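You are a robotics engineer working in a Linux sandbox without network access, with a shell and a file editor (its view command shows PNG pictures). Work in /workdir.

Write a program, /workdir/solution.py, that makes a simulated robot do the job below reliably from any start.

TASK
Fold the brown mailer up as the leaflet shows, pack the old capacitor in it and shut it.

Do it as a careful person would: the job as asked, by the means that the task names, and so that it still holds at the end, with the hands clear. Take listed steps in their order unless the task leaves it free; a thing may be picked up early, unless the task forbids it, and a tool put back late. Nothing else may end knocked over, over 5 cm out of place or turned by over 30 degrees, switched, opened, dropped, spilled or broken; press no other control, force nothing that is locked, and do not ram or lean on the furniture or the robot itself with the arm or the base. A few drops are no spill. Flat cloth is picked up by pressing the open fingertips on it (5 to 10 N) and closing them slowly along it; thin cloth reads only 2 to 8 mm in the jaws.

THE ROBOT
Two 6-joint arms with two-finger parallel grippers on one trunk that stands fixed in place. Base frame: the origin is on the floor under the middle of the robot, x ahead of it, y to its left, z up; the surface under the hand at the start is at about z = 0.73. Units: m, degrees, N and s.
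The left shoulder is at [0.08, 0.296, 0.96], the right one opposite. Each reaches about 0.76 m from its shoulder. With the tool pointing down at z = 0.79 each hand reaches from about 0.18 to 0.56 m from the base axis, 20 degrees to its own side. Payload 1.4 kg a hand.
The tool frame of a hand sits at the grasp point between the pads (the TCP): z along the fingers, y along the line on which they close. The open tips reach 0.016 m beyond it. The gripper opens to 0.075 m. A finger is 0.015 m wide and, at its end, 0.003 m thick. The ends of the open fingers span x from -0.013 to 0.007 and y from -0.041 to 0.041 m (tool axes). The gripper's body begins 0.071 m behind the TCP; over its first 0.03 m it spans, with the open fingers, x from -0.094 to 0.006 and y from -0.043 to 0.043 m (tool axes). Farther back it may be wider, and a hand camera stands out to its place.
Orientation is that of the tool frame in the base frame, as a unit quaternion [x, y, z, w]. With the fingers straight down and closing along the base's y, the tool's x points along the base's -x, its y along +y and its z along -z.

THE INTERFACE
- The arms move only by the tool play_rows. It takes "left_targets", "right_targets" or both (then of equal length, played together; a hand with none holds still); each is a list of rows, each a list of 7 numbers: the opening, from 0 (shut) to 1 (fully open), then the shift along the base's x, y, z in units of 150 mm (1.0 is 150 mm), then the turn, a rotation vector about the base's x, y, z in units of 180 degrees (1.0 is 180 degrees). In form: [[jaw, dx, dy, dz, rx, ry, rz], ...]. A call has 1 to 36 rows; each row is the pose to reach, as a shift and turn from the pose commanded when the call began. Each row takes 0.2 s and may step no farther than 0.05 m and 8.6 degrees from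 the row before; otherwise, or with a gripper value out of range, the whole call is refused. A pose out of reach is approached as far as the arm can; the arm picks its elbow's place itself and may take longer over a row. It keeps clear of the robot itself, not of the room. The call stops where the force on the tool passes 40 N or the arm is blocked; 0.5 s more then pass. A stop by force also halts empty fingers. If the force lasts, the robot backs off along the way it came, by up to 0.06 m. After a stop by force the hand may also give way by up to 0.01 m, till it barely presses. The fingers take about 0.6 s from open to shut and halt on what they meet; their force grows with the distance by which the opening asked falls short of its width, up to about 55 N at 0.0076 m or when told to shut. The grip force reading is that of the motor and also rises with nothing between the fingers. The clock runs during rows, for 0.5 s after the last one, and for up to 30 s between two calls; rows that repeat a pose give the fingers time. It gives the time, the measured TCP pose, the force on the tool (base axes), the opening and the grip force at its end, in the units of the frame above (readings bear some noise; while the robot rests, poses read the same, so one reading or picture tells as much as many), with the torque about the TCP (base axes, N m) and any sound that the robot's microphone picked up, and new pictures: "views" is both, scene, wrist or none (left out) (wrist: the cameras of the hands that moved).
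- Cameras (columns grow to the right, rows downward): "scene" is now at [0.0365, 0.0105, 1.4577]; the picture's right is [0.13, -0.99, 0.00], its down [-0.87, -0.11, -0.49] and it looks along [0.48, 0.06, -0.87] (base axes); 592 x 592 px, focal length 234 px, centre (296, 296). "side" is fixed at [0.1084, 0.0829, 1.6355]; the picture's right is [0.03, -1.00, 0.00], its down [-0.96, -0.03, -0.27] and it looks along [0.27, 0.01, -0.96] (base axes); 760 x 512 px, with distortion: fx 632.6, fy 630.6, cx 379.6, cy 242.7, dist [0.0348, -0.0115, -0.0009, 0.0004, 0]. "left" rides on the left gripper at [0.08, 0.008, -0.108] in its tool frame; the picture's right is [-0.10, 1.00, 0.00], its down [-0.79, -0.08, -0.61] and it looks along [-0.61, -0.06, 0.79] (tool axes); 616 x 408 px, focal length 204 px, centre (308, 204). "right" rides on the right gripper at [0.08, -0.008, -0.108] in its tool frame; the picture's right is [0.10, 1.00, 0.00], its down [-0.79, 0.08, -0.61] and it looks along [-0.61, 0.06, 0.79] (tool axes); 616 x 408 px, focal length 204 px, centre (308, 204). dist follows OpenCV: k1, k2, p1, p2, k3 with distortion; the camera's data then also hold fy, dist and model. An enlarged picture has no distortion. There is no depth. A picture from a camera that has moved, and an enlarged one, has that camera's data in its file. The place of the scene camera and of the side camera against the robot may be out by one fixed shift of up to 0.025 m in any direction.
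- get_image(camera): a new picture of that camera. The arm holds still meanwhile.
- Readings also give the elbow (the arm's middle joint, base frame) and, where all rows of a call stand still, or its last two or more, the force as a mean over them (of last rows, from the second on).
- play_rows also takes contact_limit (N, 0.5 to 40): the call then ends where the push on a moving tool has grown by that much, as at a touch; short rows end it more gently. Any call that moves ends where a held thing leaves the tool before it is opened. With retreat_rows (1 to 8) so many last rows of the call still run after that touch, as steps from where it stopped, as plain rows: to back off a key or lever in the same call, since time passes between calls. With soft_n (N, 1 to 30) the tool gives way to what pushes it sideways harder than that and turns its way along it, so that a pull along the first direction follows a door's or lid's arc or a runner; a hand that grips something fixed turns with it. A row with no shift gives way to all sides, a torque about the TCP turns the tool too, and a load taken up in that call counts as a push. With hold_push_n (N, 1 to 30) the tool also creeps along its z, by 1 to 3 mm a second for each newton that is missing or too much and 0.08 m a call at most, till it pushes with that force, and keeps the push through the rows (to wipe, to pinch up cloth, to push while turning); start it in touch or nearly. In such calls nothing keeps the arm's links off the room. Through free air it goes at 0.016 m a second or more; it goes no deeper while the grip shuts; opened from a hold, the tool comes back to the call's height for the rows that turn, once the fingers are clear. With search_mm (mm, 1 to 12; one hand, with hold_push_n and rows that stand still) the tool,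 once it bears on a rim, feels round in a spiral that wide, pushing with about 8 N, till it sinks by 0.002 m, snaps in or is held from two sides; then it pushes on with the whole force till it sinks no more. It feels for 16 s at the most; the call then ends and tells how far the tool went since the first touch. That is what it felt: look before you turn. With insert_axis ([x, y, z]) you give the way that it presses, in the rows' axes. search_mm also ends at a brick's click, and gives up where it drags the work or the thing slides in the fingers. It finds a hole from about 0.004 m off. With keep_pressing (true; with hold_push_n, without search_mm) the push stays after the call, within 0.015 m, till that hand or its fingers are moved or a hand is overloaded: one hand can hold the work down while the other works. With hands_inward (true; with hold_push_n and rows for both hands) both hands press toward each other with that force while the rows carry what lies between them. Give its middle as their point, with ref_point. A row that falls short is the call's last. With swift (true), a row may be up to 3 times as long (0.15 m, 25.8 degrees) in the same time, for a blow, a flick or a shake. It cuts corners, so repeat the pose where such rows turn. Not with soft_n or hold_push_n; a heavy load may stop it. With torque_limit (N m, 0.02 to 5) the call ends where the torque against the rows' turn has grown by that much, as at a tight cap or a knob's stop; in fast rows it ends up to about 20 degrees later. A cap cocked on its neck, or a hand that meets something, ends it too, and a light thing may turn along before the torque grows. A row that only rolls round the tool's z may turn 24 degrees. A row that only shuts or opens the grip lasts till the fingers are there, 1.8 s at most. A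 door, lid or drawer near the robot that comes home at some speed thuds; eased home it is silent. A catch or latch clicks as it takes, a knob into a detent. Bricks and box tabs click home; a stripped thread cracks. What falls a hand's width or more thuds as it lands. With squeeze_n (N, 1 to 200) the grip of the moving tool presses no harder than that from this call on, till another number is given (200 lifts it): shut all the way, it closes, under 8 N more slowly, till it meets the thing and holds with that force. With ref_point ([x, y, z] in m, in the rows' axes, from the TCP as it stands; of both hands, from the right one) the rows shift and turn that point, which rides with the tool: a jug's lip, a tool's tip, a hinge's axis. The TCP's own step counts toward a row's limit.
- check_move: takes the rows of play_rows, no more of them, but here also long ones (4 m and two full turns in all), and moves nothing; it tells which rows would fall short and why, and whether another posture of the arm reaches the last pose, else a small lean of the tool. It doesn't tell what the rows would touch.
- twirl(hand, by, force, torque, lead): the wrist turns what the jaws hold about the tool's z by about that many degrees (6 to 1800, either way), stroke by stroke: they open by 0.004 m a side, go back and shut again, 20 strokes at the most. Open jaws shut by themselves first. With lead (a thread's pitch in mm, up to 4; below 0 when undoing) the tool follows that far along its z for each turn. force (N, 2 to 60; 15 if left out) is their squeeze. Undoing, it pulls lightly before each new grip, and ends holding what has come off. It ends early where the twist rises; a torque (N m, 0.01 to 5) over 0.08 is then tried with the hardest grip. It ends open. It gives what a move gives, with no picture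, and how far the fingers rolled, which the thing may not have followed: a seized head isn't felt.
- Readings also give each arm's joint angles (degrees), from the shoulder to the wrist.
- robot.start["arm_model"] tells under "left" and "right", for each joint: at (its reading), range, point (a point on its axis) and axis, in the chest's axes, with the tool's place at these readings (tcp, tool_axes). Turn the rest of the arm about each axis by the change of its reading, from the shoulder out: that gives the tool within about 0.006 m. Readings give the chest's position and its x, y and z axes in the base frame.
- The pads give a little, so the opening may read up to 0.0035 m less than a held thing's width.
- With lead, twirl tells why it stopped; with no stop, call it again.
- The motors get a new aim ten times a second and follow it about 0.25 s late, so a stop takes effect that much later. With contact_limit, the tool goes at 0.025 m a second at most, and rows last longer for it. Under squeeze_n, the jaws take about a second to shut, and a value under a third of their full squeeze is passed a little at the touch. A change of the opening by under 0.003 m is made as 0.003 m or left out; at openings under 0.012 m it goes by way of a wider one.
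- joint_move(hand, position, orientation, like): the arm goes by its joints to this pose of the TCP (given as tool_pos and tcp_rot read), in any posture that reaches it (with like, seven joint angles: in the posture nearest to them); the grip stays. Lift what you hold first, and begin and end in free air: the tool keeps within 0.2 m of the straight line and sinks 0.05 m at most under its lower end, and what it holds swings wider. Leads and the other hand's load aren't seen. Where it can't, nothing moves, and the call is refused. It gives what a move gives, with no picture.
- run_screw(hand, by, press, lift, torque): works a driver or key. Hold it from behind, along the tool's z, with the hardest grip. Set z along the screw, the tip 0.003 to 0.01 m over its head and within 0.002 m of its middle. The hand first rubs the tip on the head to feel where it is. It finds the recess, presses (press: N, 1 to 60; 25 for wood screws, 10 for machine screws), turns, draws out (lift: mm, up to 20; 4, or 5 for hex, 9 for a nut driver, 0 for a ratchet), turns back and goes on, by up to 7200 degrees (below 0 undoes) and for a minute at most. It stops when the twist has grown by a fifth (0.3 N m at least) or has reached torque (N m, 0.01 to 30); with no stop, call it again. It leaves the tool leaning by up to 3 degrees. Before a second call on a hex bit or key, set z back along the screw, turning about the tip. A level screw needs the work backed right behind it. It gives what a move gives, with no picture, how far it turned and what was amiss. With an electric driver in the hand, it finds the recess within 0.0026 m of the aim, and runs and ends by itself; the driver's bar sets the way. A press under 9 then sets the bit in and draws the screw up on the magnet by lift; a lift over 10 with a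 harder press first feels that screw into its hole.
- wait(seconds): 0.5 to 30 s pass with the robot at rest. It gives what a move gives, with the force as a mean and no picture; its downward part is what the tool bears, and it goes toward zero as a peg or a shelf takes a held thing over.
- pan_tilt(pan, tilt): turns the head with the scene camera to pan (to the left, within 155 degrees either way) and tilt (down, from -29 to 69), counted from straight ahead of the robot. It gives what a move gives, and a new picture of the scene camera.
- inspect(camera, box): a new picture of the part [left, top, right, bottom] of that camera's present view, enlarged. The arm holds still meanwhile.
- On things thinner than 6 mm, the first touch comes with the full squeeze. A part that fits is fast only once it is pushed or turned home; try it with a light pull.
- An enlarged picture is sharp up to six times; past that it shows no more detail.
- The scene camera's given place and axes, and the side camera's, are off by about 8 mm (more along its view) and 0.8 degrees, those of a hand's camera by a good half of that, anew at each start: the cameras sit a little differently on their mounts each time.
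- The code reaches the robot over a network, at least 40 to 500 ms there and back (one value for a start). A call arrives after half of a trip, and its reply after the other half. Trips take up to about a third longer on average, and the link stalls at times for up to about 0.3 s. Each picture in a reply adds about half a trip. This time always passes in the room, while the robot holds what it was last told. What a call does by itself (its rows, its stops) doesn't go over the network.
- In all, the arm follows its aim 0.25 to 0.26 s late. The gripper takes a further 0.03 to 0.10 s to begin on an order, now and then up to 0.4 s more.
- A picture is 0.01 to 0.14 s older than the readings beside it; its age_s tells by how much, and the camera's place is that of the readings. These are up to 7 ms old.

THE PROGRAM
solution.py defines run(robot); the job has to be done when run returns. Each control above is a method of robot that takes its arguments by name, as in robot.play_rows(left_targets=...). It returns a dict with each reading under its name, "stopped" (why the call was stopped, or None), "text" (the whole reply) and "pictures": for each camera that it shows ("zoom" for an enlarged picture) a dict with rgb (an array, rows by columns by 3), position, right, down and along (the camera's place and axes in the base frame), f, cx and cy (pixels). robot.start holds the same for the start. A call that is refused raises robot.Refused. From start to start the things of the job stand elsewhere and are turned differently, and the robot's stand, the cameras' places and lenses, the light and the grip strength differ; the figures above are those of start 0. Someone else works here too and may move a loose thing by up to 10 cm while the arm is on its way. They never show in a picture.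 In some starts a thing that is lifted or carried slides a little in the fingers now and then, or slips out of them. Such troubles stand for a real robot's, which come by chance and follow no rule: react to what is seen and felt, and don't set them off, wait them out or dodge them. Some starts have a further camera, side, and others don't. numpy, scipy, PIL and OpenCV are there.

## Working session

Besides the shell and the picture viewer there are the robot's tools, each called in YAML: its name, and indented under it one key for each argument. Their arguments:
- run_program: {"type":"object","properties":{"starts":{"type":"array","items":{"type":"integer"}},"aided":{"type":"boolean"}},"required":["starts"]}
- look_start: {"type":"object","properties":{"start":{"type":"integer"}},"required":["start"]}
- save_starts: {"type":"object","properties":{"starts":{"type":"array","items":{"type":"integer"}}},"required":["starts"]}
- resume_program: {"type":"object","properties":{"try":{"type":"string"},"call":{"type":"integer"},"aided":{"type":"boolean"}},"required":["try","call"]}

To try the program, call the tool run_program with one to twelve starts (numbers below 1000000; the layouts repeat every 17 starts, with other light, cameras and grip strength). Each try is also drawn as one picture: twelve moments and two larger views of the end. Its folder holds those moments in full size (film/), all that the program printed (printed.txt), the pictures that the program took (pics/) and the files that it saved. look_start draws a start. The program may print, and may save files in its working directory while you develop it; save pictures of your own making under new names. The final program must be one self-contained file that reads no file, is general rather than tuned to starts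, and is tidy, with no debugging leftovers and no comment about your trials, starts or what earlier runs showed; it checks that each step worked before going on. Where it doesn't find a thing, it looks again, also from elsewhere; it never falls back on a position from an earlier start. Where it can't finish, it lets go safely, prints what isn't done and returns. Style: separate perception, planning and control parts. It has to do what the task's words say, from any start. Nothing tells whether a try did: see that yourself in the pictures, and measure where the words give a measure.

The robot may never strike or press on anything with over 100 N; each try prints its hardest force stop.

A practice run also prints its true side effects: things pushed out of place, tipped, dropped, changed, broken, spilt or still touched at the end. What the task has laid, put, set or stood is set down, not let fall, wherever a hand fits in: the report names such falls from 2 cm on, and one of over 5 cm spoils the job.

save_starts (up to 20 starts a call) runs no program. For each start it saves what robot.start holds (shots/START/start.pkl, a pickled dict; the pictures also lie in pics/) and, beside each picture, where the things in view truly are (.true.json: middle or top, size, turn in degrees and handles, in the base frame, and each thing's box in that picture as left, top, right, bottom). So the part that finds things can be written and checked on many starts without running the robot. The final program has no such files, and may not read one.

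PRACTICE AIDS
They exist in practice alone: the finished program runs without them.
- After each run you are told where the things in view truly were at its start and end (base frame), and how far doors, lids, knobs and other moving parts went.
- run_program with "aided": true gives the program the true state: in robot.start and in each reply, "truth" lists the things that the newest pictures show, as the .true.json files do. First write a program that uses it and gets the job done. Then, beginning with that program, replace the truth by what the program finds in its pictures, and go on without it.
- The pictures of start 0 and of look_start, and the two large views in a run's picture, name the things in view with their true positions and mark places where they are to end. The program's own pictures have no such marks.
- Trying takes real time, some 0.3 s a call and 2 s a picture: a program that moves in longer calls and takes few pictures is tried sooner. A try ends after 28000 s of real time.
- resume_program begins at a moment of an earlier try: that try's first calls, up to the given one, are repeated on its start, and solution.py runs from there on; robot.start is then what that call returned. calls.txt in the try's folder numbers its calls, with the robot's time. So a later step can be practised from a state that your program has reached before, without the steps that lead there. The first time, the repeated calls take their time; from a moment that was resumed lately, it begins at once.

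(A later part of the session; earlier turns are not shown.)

```bash
cd /workdir && ls -la . dev tmp | head -100 && wc -l dev/*.py && cat mk.sh
```

```text
.:
total 100
drwxr-xr-x  9 agent agent  4096 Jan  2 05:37 .
drwxr-xr-x 22 root  root   4096 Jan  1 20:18 ..
drwxr-xr-x  2 agent agent  4096 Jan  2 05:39 dev
-rwxr-xr-x  1 agent agent    77 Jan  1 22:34 mk.sh
drwxr-xr-x  3 agent agent  4096 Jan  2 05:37 old
drwxr-xr-x  2 agent agent  4096 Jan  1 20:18 pics
drwxr-xr-x 84 agent agent  4096 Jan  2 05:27 runs
drwxr-xr-x 19 agent agent  4096 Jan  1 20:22 shots
-rw-r--r--  1 agent agent 38673 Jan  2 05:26 solution.py
drwxr-xr-x  3 agent agent  4096 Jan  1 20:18 start0
drwxr-xr-x  2 agent agent  4096 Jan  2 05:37 tmp
-rwxr-xr-x  1 agent agent   572 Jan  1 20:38 v.sh

dev:
total 180
drwxr-xr-x 2 agent agent  4096 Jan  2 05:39 .
drwxr-xr-x 9 agent agent  4096 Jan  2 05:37 ..
-rw-r--r-- 1 agent agent  2714 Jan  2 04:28 acts.py
-rw-r--r-- 1 agent agent  3195 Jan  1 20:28 base.py
-rw-r--r-- 1 agent agent  7648 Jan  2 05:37 box.py
-rw-r--r-- 1 agent agent  5520 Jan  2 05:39 can.py
-rw-r--r-- 1 agent agent 12492 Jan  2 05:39 core.py
-rw-r--r-- 1 agent agent  5672 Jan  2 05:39 crease.py
-rw-r--r-- 1 agent agent  1527 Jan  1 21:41 curl0.py
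-rw-r--r-- 1 agent agent  1635 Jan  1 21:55 curl1.py
-rw-r--r-- 1 agent agent  1574 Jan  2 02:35 dbg.py
-rw-r--r-- 1 agent agent   918 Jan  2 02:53 e1.py
-rw-r--r-- 1 agent agent   310 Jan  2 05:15 e2.py
-rw-r--r-- 1 agent agent  3702 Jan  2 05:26 e3.py
-rw-r--r-- 1 agent agent   856 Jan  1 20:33 e4.py
-rw-r--r-- 1 agent agent   783 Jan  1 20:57 e5.py
-rw-r--r-- 1 agent agent   895 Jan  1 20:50 e6.py
-rw-r--r-- 1 agent agent  1569 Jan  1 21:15 e7.py
-rw-r--r-- 1 agent agent  1059 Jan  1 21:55 e8.py
-rw-r--r-- 1 agent agent  1755 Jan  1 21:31 e9.py
-rw-r--r-- 1 agent agent  3272 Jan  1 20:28 flat.py
-rw-r--r-- 1 agent agent  1811 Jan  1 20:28 kin.py
-rw-r--r-- 1 agent agent  6184 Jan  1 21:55 mot.py
-rw-r--r-- 1 agent agent 19902 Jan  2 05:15 ops.py
-rw-r--r-- 1 agent agent  7758 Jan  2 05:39 plan.py
-rw-r--r-- 1 agent agent  1893 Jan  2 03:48 push.py
-rw-r--r-- 1 agent agent  4537 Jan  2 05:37 see.py
-rw-r--r-- 1 agent agent   870 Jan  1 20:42 setup12.py
-rw-r--r-- 1 agent agent  5597 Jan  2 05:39 slide.py
-rw-r--r-- 1 agent agent  4182 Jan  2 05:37 survey.py

tmp:
total 51816
drwxr-xr-x 2 agent agent     4096 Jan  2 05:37 .
drwxr-xr-x 9 agent agent     4096 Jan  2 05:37 ..
-rw-r--r-- 1 agent agent   994679 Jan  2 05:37 a.png
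-rw-r--r-- 1 agent agent  1919607 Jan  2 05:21 b.png
-rw-r--r-- 1 agent agent     1535 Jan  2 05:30 c1.py
-rw-r--r-- 1 agent agent     2743 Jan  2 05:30 c2.py
-rw-r--r-- 1 agent agent     1009 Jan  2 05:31 c3.py
-rw-r--r-- 1 agent agent      359 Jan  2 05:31 c4.py
-rw-r--r-- 1 agent agent     1003 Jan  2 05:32 c5.py
-rw-r--r-- 1 agent agent     1039 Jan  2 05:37 c6.py
-rw-r--r-- 1 agent agent 49928768 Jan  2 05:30 cal.pkl
-rw-r--r-- 1 agent agent     1512 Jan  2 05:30 cal2.pkl
-rw-r--r-- 1 agent agent      457 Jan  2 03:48 chk.py
-rw-r--r-- 1 agent agent     2104 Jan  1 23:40 dry.py
-rw-r--r-- 1 agent agent     1523 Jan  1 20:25 geo.py
-rw-r--r-- 1 agent agent    55650 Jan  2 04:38 keep.py
-rw-r--r-- 1 agent agent      247 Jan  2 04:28 l1
-rw-r--r-- 1 agent agent      260 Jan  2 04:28 l2
-rw-r--r-- 1 agent agent      438 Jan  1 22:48 lead.py
-rw-r--r-- 1 agent agent      204 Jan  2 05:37 lib.py
-rw-r--r-- 1 agent agent      840 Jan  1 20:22 mont.py
-rw-r--r-- 1 agent agent     1311 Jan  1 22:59 o1.py
-rw-r--r-- 1 agent agent     1551 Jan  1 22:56 o2.py
-rw-r--r-- 1 agent agent     3141 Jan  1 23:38 o3.py
-rw-r--r-- 1 agent agent     1682 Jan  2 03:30 o4.py
-rw-r--r-- 1 agent agent     1071 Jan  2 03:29 o5.py
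-rw-r--r-- 1 agent agent     3082 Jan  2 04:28 o6.py
-rw-r--r-- 1 agent agent     1932 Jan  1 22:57 opt.py
-rw-r--r-- 1 agent agent     1679 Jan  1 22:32 p1.py
-rw-r--r-- 1 agent agent      781 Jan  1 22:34 p2.py
-rw-r--r-- 1 agent agent      687 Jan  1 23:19 p3.py
-rw-r--r-- 1 agent agent      387 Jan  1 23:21 p4.py
-rw-r--r-- 1 agent agent      731 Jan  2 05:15 t1.py
-rw-r--r-- 1 agent agent      855 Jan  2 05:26 t2.py
-rw-r--r-- 1 agent agent      968 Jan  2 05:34 t3.py
-rw-r--r-- 1 agent agent      680 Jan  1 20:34 t4.py
-rw-r--r-- 1 agent agent     1083 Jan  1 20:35 t5.py
-rw-r--r-- 1 agent agent      404 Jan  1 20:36 t6.py
-rw-r--r-- 1 agent agent      663 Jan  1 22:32 t7.py
-rw-r--r-- 1 agent agent      404 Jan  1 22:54 t8.py
-rw-r--r-- 1 agent agent      486 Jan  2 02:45 t9.py
-rw-r--r-- 1 agent agent      939 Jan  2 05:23 w.py
    32 dev/acts.py
    63 dev/base.py
    98 dev/box.py
    54 dev/can.py
   207 dev/core.py
    74 dev/crease.py
    27 dev/curl0.py
    28 dev/curl1.py
    23 dev/dbg.py
    19 dev/e1.py
     5 dev/e2.py
    42 dev/e3.py
    19 dev/e4.py
    13 dev/e5.py
    15 dev/e6.py
    29 dev/e7.py
    18 dev/e8.py
    32 dev/e9.py
    52 dev/flat.py
    38 dev/kin.py
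   108 dev/mot.py
   235 dev/ops.py
    98 dev/plan.py
    28 dev/push.py
    60 dev/see.py
    15 dev/setup12.py
    71 dev/slide.py
    47 dev/survey.py
  1550 total
#!/bin/bash
cd /workdir; for f in "$@"; do cat dev/$f.py; done > solution.py
```

```bash
cd /workdir && cat dev/core.py dev/box.py
```

```text
import copy, re
from collections import Counter
from itertools import permutations, product
import numpy as np, cv2
from scipy.optimize import least_squares
from scipy.spatial import cKDTree
from scipy.spatial.transform import Rotation
HANDS = ('left', 'right')
X, Y, UP = np.eye(3)
DOWN = np.diag([-1., 1, -1])
OPEN = 75.
def vec(*a): return np.array(a, float)
def sind(a): return np.sin(np.radians(a))
def cosd(a): return np.cos(np.radians(a))
def norm(v): return float(np.linalg.norm(v))
def spin(a, t):
    x, y, z = a; c, s = np.cos(t), np.sin(t); C = 1 - c
    return np.array([[c+x*x*C, x*y*C-z*s, x*z*C+y*s], [x*y*C+z*s, c+y*y*C, y*z*C-x*s], [x*z*C-y*s, y*z*C+x*s, c+z*z*C]])
def expm(v):
    t = norm(v); return np.eye(3) if t < 1e-12 else spin(np.asarray(v) / t, t)
def logm(R):
    v = vec(R[2, 1]-R[1, 2], R[0, 2]-R[2, 0], R[1, 0]-R[0, 1]) / 2; s = norm(v); c = (np.trace(R) - 1) / 2
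    if s < 1e-4 and c < 0: return Rotation.from_matrix(R).as_rotvec()
    return v if s < 1e-9 else v / s * np.arctan2(s, c)
def Rx(d): return spin(X, np.radians(d))
def Ry(d): return spin(Y, np.radians(d))
def Rz(d): return spin(UP, np.radians(d))
def cross(a, b):
    return np.stack([a[..., 1]*b[..., 2]-a[..., 2]*b[..., 1], a[..., 2]*b[..., 0]-a[..., 0]*b[..., 2], a[..., 0]*b[..., 1]-a[..., 1]*b[..., 0]], -1)
def wrap(a): return (a + 180) % 360 - 180
def camera_of(pic): return np.array(pic['position']) * 1000, np.array([pic['right'], pic['down'], pic['along']]).T
class Failed(Exception): pass
def need(ok, what):
    if not ok: raise Failed(what)
class Chain:
    USED = [0, 1, 3, 4, 5, 6]
    def __init__(s, start, h):
        m = start['arm_model'][h]; U = s.USED
        o = vec(0, 0, round(start['chest position'][2], 3))
        s.at = np.radians(m['at'])[U]; s.lim = np.radians(m['range'])[U]
        s.pt = (np.array(m['point'])[U] + o) * 1000; s.ax = np.array(m['axis'])[U]; s.ax /= np.linalg.norm(s.ax, axis=1)[:, None]
        s.tcp = (np.array(m['tcp']) + o) * 1000
        u, _, vt = np.linalg.svd(np.array(m['tool_axes']).T); s.R = u @ vt
    def moved(s, shift, tilt):
        K = copy.copy(s); Q = expm(tilt); foot = s.pt[0]
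        K.pt = foot + shift + (s.pt - foot) @ Q.T; K.tcp = foot + shift + Q @ (s.tcp - foot); K.ax = s.ax @ Q.T; K.R = Q @ s.R; return K
    def links(s, q):
        R = np.eye(3); t = np.zeros(3); P = []; A = []
        for i in range(6):
            P.append(R @ s.pt[i] + t); A.append(R @ s.ax[i])
            Ri = spin(s.ax[i], q[i] - s.at[i]); t = t + R @ (s.pt[i] - Ri @ s.pt[i]); R = R @ Ri
        return R @ s.tcp + t, R @ s.R, np.array(P), np.array(A)
    def fk(s, q): return s.links(q)[:2]
    def fk_many(s, Q):
        R = np.eye(3); t = np.zeros((3, 1))
        for i in range(6):
            Ri = Rotation.from_rotvec((Q[:, i:i + 1] - s.at[i]) * s.ax[i]).as_matrix(); t = t + R @ (s.pt[i] - Ri @ s.pt[i])[..., None]; R = R @ Ri
        return R @ s.tcp + t[..., 0], R @ s.R
    def ik(s, p, R, q, it=40, clip=True):
        q = np.array(q, float)
        for _ in range(it):
            p1, R1, P, A = s.links(q); e = np.r_[p - p1, 200 * logm(R @ R1.T)]
            if norm(e) < 0.02: break
            J = np.vstack([cross(A, p1 - P).T, 200 * A.T])
            d = np.linalg.solve(J.T @ J + 10 * np.eye(6), J.T @ e)
            q = q + d * min(1, 0.5 / np.abs(d).max())
            if clip: q = np.clip(q, s.lim[:, 0], s.lim[:, 1])
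        return q, norm(e)
class Key:
    """p: where the tool point `at` (x, side, z) is to be; side -1/+1 is a finger's inner face, 0 the middle"""
    def __init__(s, p=None, R=None, w=None, F=None, at=None, M=None, bite=0.):
        s.p = None if p is None else np.asarray(p, float); s.R = R; s.w = w; s.F = None if F is None else np.asarray(F, float); s.at = at
        s.M = None if M is None else np.asarray(M, float); s.bite = bite
    def offset(s, at=None):
        x, side, z = at or s.at; return vec(x, side * s.w / 2, z)
    def tcp(s): return s.p - s.R @ s.offset()
    def point(s, at): return s.tcp() + s.R @ s.offset(at)
TIP = (0, 0, 16)
ZERO = np.zeros(3)
def fill(start, keys, step=25, turn=6):
    out = []; a = start
    for k in keys:
        at = k.at or a.at; p0 = a.point(at)
        b = Key(p0 if k.p is None else k.p, a.R if k.R is None else k.R, a.w if k.w is None else k.w, a.F if k.F is None else k.F, at, a.M if k.M is None else k.M, k.bite)
        v = logm(b.R @ a.R.T)
        n = int(np.ceil(max(1, norm(b.p - p0) / step, np.degrees(norm(v)) / turn, norm(b.F - a.F) / 4, abs(b.w - a.w) / (step * 2)) - 1e-6))
        for t in np.arange(1, n + 1) / n:
            out.append(Key(p0 + (b.p - p0) * t, expm(v * t) @ a.R, a.w + (b.w - a.w) * t, a.F + (b.F - a.F) * t, at, a.M + (b.M - a.M) * t, b.bite))
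        a = b
    return out
class Arm:
    KP = vec(80, 80, 80, 10, 10, 10); FLEX = np.radians([.08, .08, .08, .65, .65, .65]); BIAS = np.radians([0, -.12, 0, 0, 0, 0])
    PLAY = np.radians([.17, 0, 0, 0, 0, 0])
    def __init__(s, start, h):
        s.h = h; s.drawn = Chain(start, h); s.adrift = False; s.read(start); s.jaw = min(OPEN, s.opening)
        p, R = s.drawn.fk(s.q); pos, axes = camera_of(start['pictures'][h]); s.mount = (pos - p) @ R, R.T @ axes
        s.correct(np.zeros(17)); s.reach = Reach(s); s.resync()
    def correct(s, errors):
        """take on the errors of the joints' zeros (6), the foot's place (3) and tilt (2), the camera's place (3) and turn (3)"""
        s.off = np.radians(errors[:6]); s.K = s.drawn.moved(errors[6:9], np.radians([*errors[9:11], 0]))
        s.eye = s.mount[0] + errors[11:14]; s.eye_axes = expm(np.radians(errors[14:])) @ s.mount[1]
    def read(s, r):
        h = s.h
        s.q = s.drawn.ik(np.array(r[h + '_tool_pos']) * 1000, Rotation.from_quat(r[h + '_tcp_rot']).as_matrix(), np.radians(r[h + '_joint angles'])[Chain.USED], it=3, clip=False)[0]
        s.opening = r[h + '_opening'] * 1000
    def joints_of(s, pic):
        """the joints' readings when a picture was taken, less their play"""
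        pos, axes = camera_of(pic); R = axes @ s.mount[1].T
        return s.drawn.ik(pos - R @ s.mount[0], R, s.q, clip=False)[0] - s.PLAY * s.slip
    def camera(s, q):
        p, R = s.K.fk(q + s.off); return p + R @ s.eye, R @ s.eye_axes
    def resync(s):
        s.qc = s.q.copy(); s.goal = s.q + s.off; s.slip = np.zeros(6); p, R = s.K.fk(s.goal); s.key = Key(p, R, s.jaw, ZERO, (0, 0, 0), ZERO)
    def inward(s, p):
        d = (s.K.pt[0] - p) * vec(1, 1, 0); return .7 * (d / norm(d) + UP)
    def lead(s, r):
        """how far the joints' aim lies ahead of them, told by the motors' force reading"""
        p, R, P, A = s.K.links(s.q)
        return -(cross(A, p - P) @ r[s.h + '_wrist_force'] / 1000 + A @ r[s.h + '_ft_torque']) / s.KP
    def torque(s): return s.KP * (s.qc - s.q - s.BIAS)
    def joints(s): return s.q + s.off - s.FLEX * s.torque() - s.PLAY * np.tanh(s.torque() / .2)
    def now(s):
        p, R = s.K.fk(s.joints()); return Key(p, R, s.opening, ZERO, (0, 0, 0), ZERO)
    def band(s, p):
        return np.radians([.3, .6 + 3e-3 * (np.hypot(*(p - s.K.pt[0])[:2]) - 330), .55, .45, .5, .5])
    def force(s, at=TIP):
        p, R, P, A = s.K.links(s.joints()); wt = 1 / (s.band(p) * s.KP)
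        return np.linalg.lstsq(cross(A, s.now().point(at) - P) / 1000 * wt[:, None], s.torque() * wt, rcond=None)[0]
    def commands(s, rows):
        out = []; q = s.goal; slip = s.slip
        for k in rows:
            q1, e = s.K.ik(k.tcp(), k.R, q, clip=False)
            dq = q1 - q; slip = slip + (np.sign(dq) - slip) * np.minimum(1, abs(dq) / np.radians(0.15)); q = q1
            p, R, P, A = s.K.links(q); tau = (cross(A, k.p - P) @ k.F + (0 if k.M is None else A @ k.M)) / 1000
            lead = s.band(p) * slip + tau / s.KP; qc = q - s.off + s.BIAS + lead + tau * s.FLEX + s.PLAY * np.tanh(lead * s.KP / .2)
            if e > 1 or (qc < s.K.lim[:, 0]).any() or (qc > s.K.lim[:, 1]).any(): raise Failed(f'the {s.h} hand cannot reach {k.p.round()}')
            out.append((qc, q, slip, k))
        return out
class Frame:
    def __init__(s, t=ZERO, yaw=0.): s.t = np.asarray(t, float); s.yaw = yaw; s.R = Rz(yaw)
    def out(s, p): return s.t + np.asarray(p, float) @ s.R.T
    def into(s, p): return (np.asarray(p, float) - s.t) @ s.R
    def inverse(s): return Frame(s.into(ZERO), -s.yaw)
    def key(s, k):
        f = lambda v: None if v is None else s.R @ v
        return Key(None if k.p is None else s.out(k.p), f(k.R), k.w, f(k.F), k.at, f(k.M), k.bite)
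class Bot:
    """the robot's two arms; keys are given in the mailer's frame f"""
    def __init__(s, robot):
        s.r = robot; s.last = {}; s.A = {h: Arm(robot.start, h) for h in HANDS}; s.f = Frame(); s.pics = {}; s.note(robot.start)
    def note(s, r):
        s.last = {**s.last, **r}; s.pics.update(r.get('pictures') or {})
        if 'left_joint angles' in r:
            for a in s.A.values(): a.read(r)
        return r
    def call(s, tool, **args):
        try: return s.note(getattr(s.r, tool)(**args))
        except s.r.Refused as why: raise Failed(f'{tool} was refused: {why}')
    def jm(s, h, p, R):
        """move by the joints, which also tells the arm's aim anew"""
        a = s.A[h]; q, _ = a.K.ik(np.asarray(p, float), R, a.goal); pc, Rc = a.drawn.fk(q - a.off)
        r = s.call('joint_move', hand=h, position=(pc / 1000).tolist(), orientation=Rotation.from_matrix(Rc).as_quat().tolist(), like=np.insert(np.degrees(q - a.off), 2, 0).tolist())
        a.adrift = False; a.qc = q - a.off; a.slip = np.tanh((a.qc - a.q) * a.KP / .2); a.goal = q; a.key = Key(p, R, a.jaw, ZERO, (0, 0, 0), ZERO)
        if r['stopped']: a.resync(); raise Failed(r['stopped'])
    def send(s, C, **kw):
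        n = max(map(len, C.values())); todo = [{h: v[min(i, len(v) - 1)] for h, v in C.items()} for i in range(n)]; heard = ''
        for _ in range(n + 20):
            if not todo: break
            prev = {h: s.A[h].qc for h in C}; batch = []
            while todo and len(batch) < 36:
                row = todo[0]; big = 0
                for h in C:
                    (p0, R0), (p1, R1) = s.A[h].drawn.fk(prev[h]), s.A[h].drawn.fk(row[h][0])
                    big = max(big, norm(p1 - p0) / 48, np.degrees(norm(logm(R1 @ R0.T))) / 8.3)
                if big > 1: row = {h: (prev[h] + (row[h][0] - prev[h]) / np.ceil(big * 1.1),) + row[h][1:] for h in C}
                else: todo.pop(0)
                batch.append(row); prev = {h: row[h][0] for h in C}
            args = {}
            for h in C:
                a = s.A[h]; p0, R0 = a.drawn.fk(a.qc); args[h + '_targets'] = rows = []
                for row in batch:
                    p, R = a.drawn.fk(row[h][0]); k = row[h][3]
                    rows.append([float(np.clip((k.w - k.bite) / OPEN, 0, 1))] + np.r_[(p - p0) / 150, logm(R @ R0.T) / np.pi].tolist())
            r = s.call('play_rows', **args, **kw); heard += r['text']; done = len(batch)
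            if r['stopped'] and (m := re.search(r'row (\d+)', r['stopped'])): done = int(m.group(1))
            for h in C:
                a = s.A[h]; a.qc, a.goal, a.slip, a.key = batch[done - 1][h]; a.jaw = a.key.w
            if r['stopped'] and 'left the tool' in r['stopped']:
                r = s.call('wait', seconds=.5); todo = batch[done - 1:] + todo
                for h in C: a = s.A[h]; a.qc = a.q + a.lead(r); a.adrift = True
            elif r['stopped'] or 'out of reach' in r['text']:
                for h in C: s.A[h].resync(); s.A[h].adrift = True
                raise Failed(r['stopped'] or 'a hand fell short of its aim')
        return heard
    def settle(s, h, tol=1.2, tries=2, gain=.9):
        """make up for what the arm falls short of its last key"""
        a = s.A[h]
        for _ in range(tries):
            if norm(a.now().point(a.key.at) - a.key.p) < tol: break
            step = gain * (a.goal - a.joints()); s.send({h: [(a.qc + step, a.goal, a.slip, a.key)] * 2})
    def plan(s, h, keys, step=25, turn=6): return s.A[h].commands(fill(s.A[h].key, [s.f.key(k) for k in keys], step, turn))
    def go(s, h, *keys, step=25, turn=6, **kw): return s.send({h: s.plan(h, keys, step, turn)}, **kw)
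    def tip(s, h, at=TIP): return s.f.into(s.A[h].now().point(at))
    def axes(s, h): return s.f.R.T @ s.A[h].now().R
def grip(head, lean=0., beta=0., flip=1):
    """jaws close along `head`; lean>0: the hand's top goes toward `head`; beta tilts it along the hinge"""
    return Rz(head) @ Ry(lean) @ Rx(beta) @ DOWN @ Rz(90 * flip)
TABLE = 730.
def mirrored(half): return half + [(-x, y) for x, y in half[::-1]]
def panel_table():
    """name -> (parent, point on the crease, direction from the crease into the panel, outline), all on the flat blank"""
    T = {'floor': (None, None, None, mirrored([(93.3, -54), (93.3, 54)])),
         'front': ('floor', (0, -54), (0, -1), mirrored([(0.1, -95), (5.5, -96.3), (9.3, -100), (10.6, -105.2), (90, -105.2), (90, -54)])),
         'back': ('floor', (0, 54), (0, 1), mirrored([(90, 54), (90, 105)])),
         'lid': ('back', (0, 105), (0, 1), mirrored([(82.5, 105), (82.5, 209.8)])),
         'tuck': ('lid', (0, 209.8), (0, 1), mirrored([(78, 209.8), (78, 233), (76.3, 241.4), (71.6, 248.6), (64.4, 253.3), (56, 255)]))}
    ear = [(90, 57.5), (136, 57.5), (140, 62), (140, 88), (115.5, 102.3), (90, 103.5)]
    for s in (1, -1):
        for name, parent, x, pts in (
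                ('front ear', 'front', 90, [(x, -y) for x, y in ear[::-1]]), ('back ear', 'back', 90, ear),
                ('outer', 'floor', 93.3, [(93.3, -55.5), (144.3, -55.5), (144.3, 55.5), (93.3, 55.5)]),
                ('top', ('outer', s), 144.3, [(144.3, -52), (151.2, -52), (151.2, 52), (144.3, 52)]),
                ('inner', ('top', s), 151.2, [(151.2, -52), (201, -49), (201, -38), (204, -37), (204, -20), (201, -19), (201, 19), (204, 20), (204, 37), (201, 38), (201, 49), (151.2, 52)]),
                ('wing', 'lid', 81.7, [(81.7, 108), (92, 110), (103.4, 119.1), (115.3, 134.7), (124.5, 152), (124.5, 188.7), (81.7, 203.9)])):
            T[name, s] = (parent, (s * x, 0), (s, 0), [(s * a, b) for a, b in pts][::s])
    return T
PANELS = panel_table()
CREASES = [n for n in PANELS if n != 'floor']
def placements(angles):
    """name -> (R, t) that takes a flat-blank point (z = 0 at mid-thickness) into the box frame"""
    out = {}
    for name, (parent, at, way, _) in PANELS.items():
        if parent is None: out[name] = (np.eye(3), vec(0, 0, 1.5)); continue
        R, t = out[parent]; c = vec(*at, 0); Q = spin(vec(way[1], -way[0], 0), np.radians(angles.get(name, 0)))
        out[name] = (R @ Q, t + R @ (c - Q @ c))
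    return out
def panel_cloud(outline, step=7):
    P = np.array(outline, float); pts = []
    for a, b in zip(P, np.roll(P, -1, 0)):
        n = int(np.ceil(norm(b - a) / step)); pts += [a + (b - a) * k / n for k in range(n)]
    lo, hi = P.min(0), P.max(0)
    pts += [(x, y) for x in np.arange(lo[0] + 6, hi[0], 12) for y in np.arange(lo[1] + 6, hi[1], 12) if cv2.pointPolygonTest(P.astype('f4'), (x, y), False) > 0]
    return np.c_[np.array(pts), np.zeros(len(pts))]
CLOUDS = {n: panel_cloud(v[3]) for n, v in PANELS.items()}
def box_cloud(angles, names=None):
    return np.vstack([CLOUDS[n] @ R.T + t for n, (R, t) in placements(angles).items() if names is None or n in names])
def hand_gap(P, w, tip=-100.):
    """rough distance from points in the tool frame to the hand; fingers count only behind z = -tip"""
    x, y, z = P[..., 0], abs(P[..., 1]), P[..., 2]; u = 16 - z
    thick = np.minimum(3 + np.maximum(0.13 * u, 3.5 + 0.43 * (u - 27)), 25)
    side = np.maximum(7 + 0.8 * u, 48 + 1.84 * (u - 51))
    finger = np.max([x - 6, (-x - side) * np.where(u > 51, .48, .78), -x - 94, w / 2 - y, y - w / 2 - thick, -u, u - 87, tip - u], 0)
    body = np.max([x - 6, -x - 94, y - 47, z + 71, -z - 103], 0)
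    motor = np.maximum(np.hypot(x + 44, y) - 36, np.maximum(z + 100, -z - 200))
    stalk = np.max([x - 90, -x, y - 14, z + 103, -z - 130], 0)
    camera = np.sqrt((x - 86) ** 2 + y ** 2 + (z + 116) ** 2) - 26
    return np.min([finger, body, motor, stalk, camera], 0)
def hand_balls():
    """(x, y, z, radius) that cover the hand behind the fingers"""
    B = [(x, y, -86, 17) for x in (-80, -44, -8) for y in (-33, 0, 33)] + [(-44, 0, z, 36) for z in (-125, -165)] + [(x, 0, -116, 14) for x in (15, 40, 60)] + [(86, 0, -116, 24)]
    return np.array(B + [(-8, 0, -15, 14), (-20, 0, -42, 26), (-65, 0, -62, 22)], float)
BALLS = hand_balls()
class Reach:
    """closed-form kinematics for many poses at once"""
    def __init__(s, arm):
        K = arm.drawn; P, q = K.pt, K.at; s.base = vec(*P[0][:2], P[1][2]) + arm.K.pt[0] - P[0]; s.lim = np.degrees(K.lim + arm.off[:, None])
        s.r0 = np.hypot(*(P[1] - P[0])[:2]); s.l1 = norm(P[2] - P[1]); s.l2 = norm(P[3] - P[2])
        W = P[4] + K.ax[4] * ((P[5] - P[4]) @ K.ax[4]); s.l3 = norm(W - P[3]); s.w = (W - K.tcp) @ K.R
        d = P[3] - P[2]; s.bend = q[1] + q[2] - np.arctan2(np.hypot(d[0], d[1]), d[2]); s.side = np.sign(K.ax[0][2])
    def solve(s, p, R):
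        W = p + R @ s.w; d = W - s.base; q1 = np.arctan2(d[:, 1], d[:, 0]); o = 0 * q1
        r = np.stack([np.cos(q1), np.sin(q1), o], 1); t = np.stack([-np.sin(q1), np.cos(q1), o], 1); z = R[:, :, 2]
        phi = np.arctan2((z * r).sum(1), z[:, 2]) % (2 * np.pi); q5 = np.arccos(np.clip((z * t).sum(1), -1, 1))
        e = r * np.sin(phi)[:, None] + UP * np.cos(phi)[:, None]; x0 = r * np.cos(phi)[:, None] - UP * np.sin(phi)[:, None]
        q6 = np.arctan2((R[:, :, 0] * cross(z, x0)).sum(1), (R[:, :, 0] * x0).sum(1))
        J4 = W - s.l3 * e; a = ((J4 - s.base) * r).sum(1) - s.r0; b = J4[:, 2] - s.base[2]; D = np.hypot(a, b)
        g = np.arccos(np.clip((D ** 2 - s.l1 ** 2 - s.l2 ** 2) / (2 * s.l1 * s.l2), -1, 1))
        q2 = np.arctan2(a, b) - np.arctan2(s.l2 * np.sin(g), s.l1 + s.l2 * np.cos(g)); q3 = g + s.bend
        q = np.degrees(np.stack([s.side * q1, q2, q3, phi - q2 - q3, np.pi / 2 + s.side * (q5 - np.pi / 2), s.side * q6], 1))
        margin = np.minimum(np.minimum(q - s.lim[:, 0], s.lim[:, 1] - q).min(1), (s.l1 + s.l2 - 12 - D) / 3)
        margin = np.minimum(margin, 68 - abs(q[:, 4] - 90))
        E = s.base + r * (s.r0 + s.l1 * np.sin(q2))[:, None] + UP * (s.l1 * np.cos(q2))[:, None]
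        n = r * -np.cos(phi)[:, None] + UP * np.sin(phi)[:, None]
        arm = np.stack([E + (J4 - E) * k for k in (0, .25, .5, .75, 1)] + [W + 45 * n], 1)
        hand = p[:, None] + BALLS[:, :3] @ R.transpose(0, 2, 1)
        upper = np.stack([s.base + (E - s.base) * k for k in (0, .25, .5)], 1)
        margin = np.minimum(margin, ((np.linalg.norm(hand[:, :, None] - upper[:, None], axis=-1).min(2) - BALLS[:, 3]).min(1) - 88) / 2)
        return q, margin, np.concatenate([hand, arm], 1)
    def jacobian(s, q, p, R, tip):
        """the tip's speed for each joint"""
        a = np.radians(q[:, 0]) * s.side; q2 = np.radians(q[:, 1:2]); phi = np.radians(q[:, 1:4].sum(1))[:, None]
        r = np.stack([np.cos(a), np.sin(a), 0 * a], 1); t = cross(UP, r); W = p + R @ s.w; S = s.base + s.r0 * r
        e = r * np.sin(phi) + UP * np.cos(phi); n = r * np.cos(phi) - UP * np.sin(phi)
        joints = [(s.base, s.side * UP), (S, t), (S + s.l1 * (r * np.sin(q2) + UP * np.cos(q2)), t), (W - s.l3 * e, t), (W, s.side * n), (W, s.side * R[:, :, 2])]
        return np.stack([cross(axis, tip - point) for point, axis in joints], 1)
RADII = np.r_[BALLS[:, 3], 50, 45, 45, 42, 42, 38]
def poses(keys, frame):
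    return frame.out(np.array([k.tcp() for k in keys])), frame.R @ np.array([k.R for k in keys])
def room_gap(room, C):
    """clearance of the arm's balls from the table, and from the robot's own platform and what stands about"""
    n = len(BALLS) - 3; table = (C[:, :n, 2] - RADII[:n]).min(1) - TABLE
    d = np.maximum(np.stack([C[..., 0] - 150, C[..., 2] - 895], -1), 0)
    return table, (np.minimum(np.linalg.norm(d, axis=-1), room.gap(C) + 15 + np.where(C[..., 1] > room.right, .3 * (C[..., 2] - TABLE), 0)) - RADII).min(1)
def arms_gap(A, B):
    return (np.linalg.norm(A[:, :, None] - B[:, None], axis=-1) - RADII[:, None] - RADII).min((1, 2))
```

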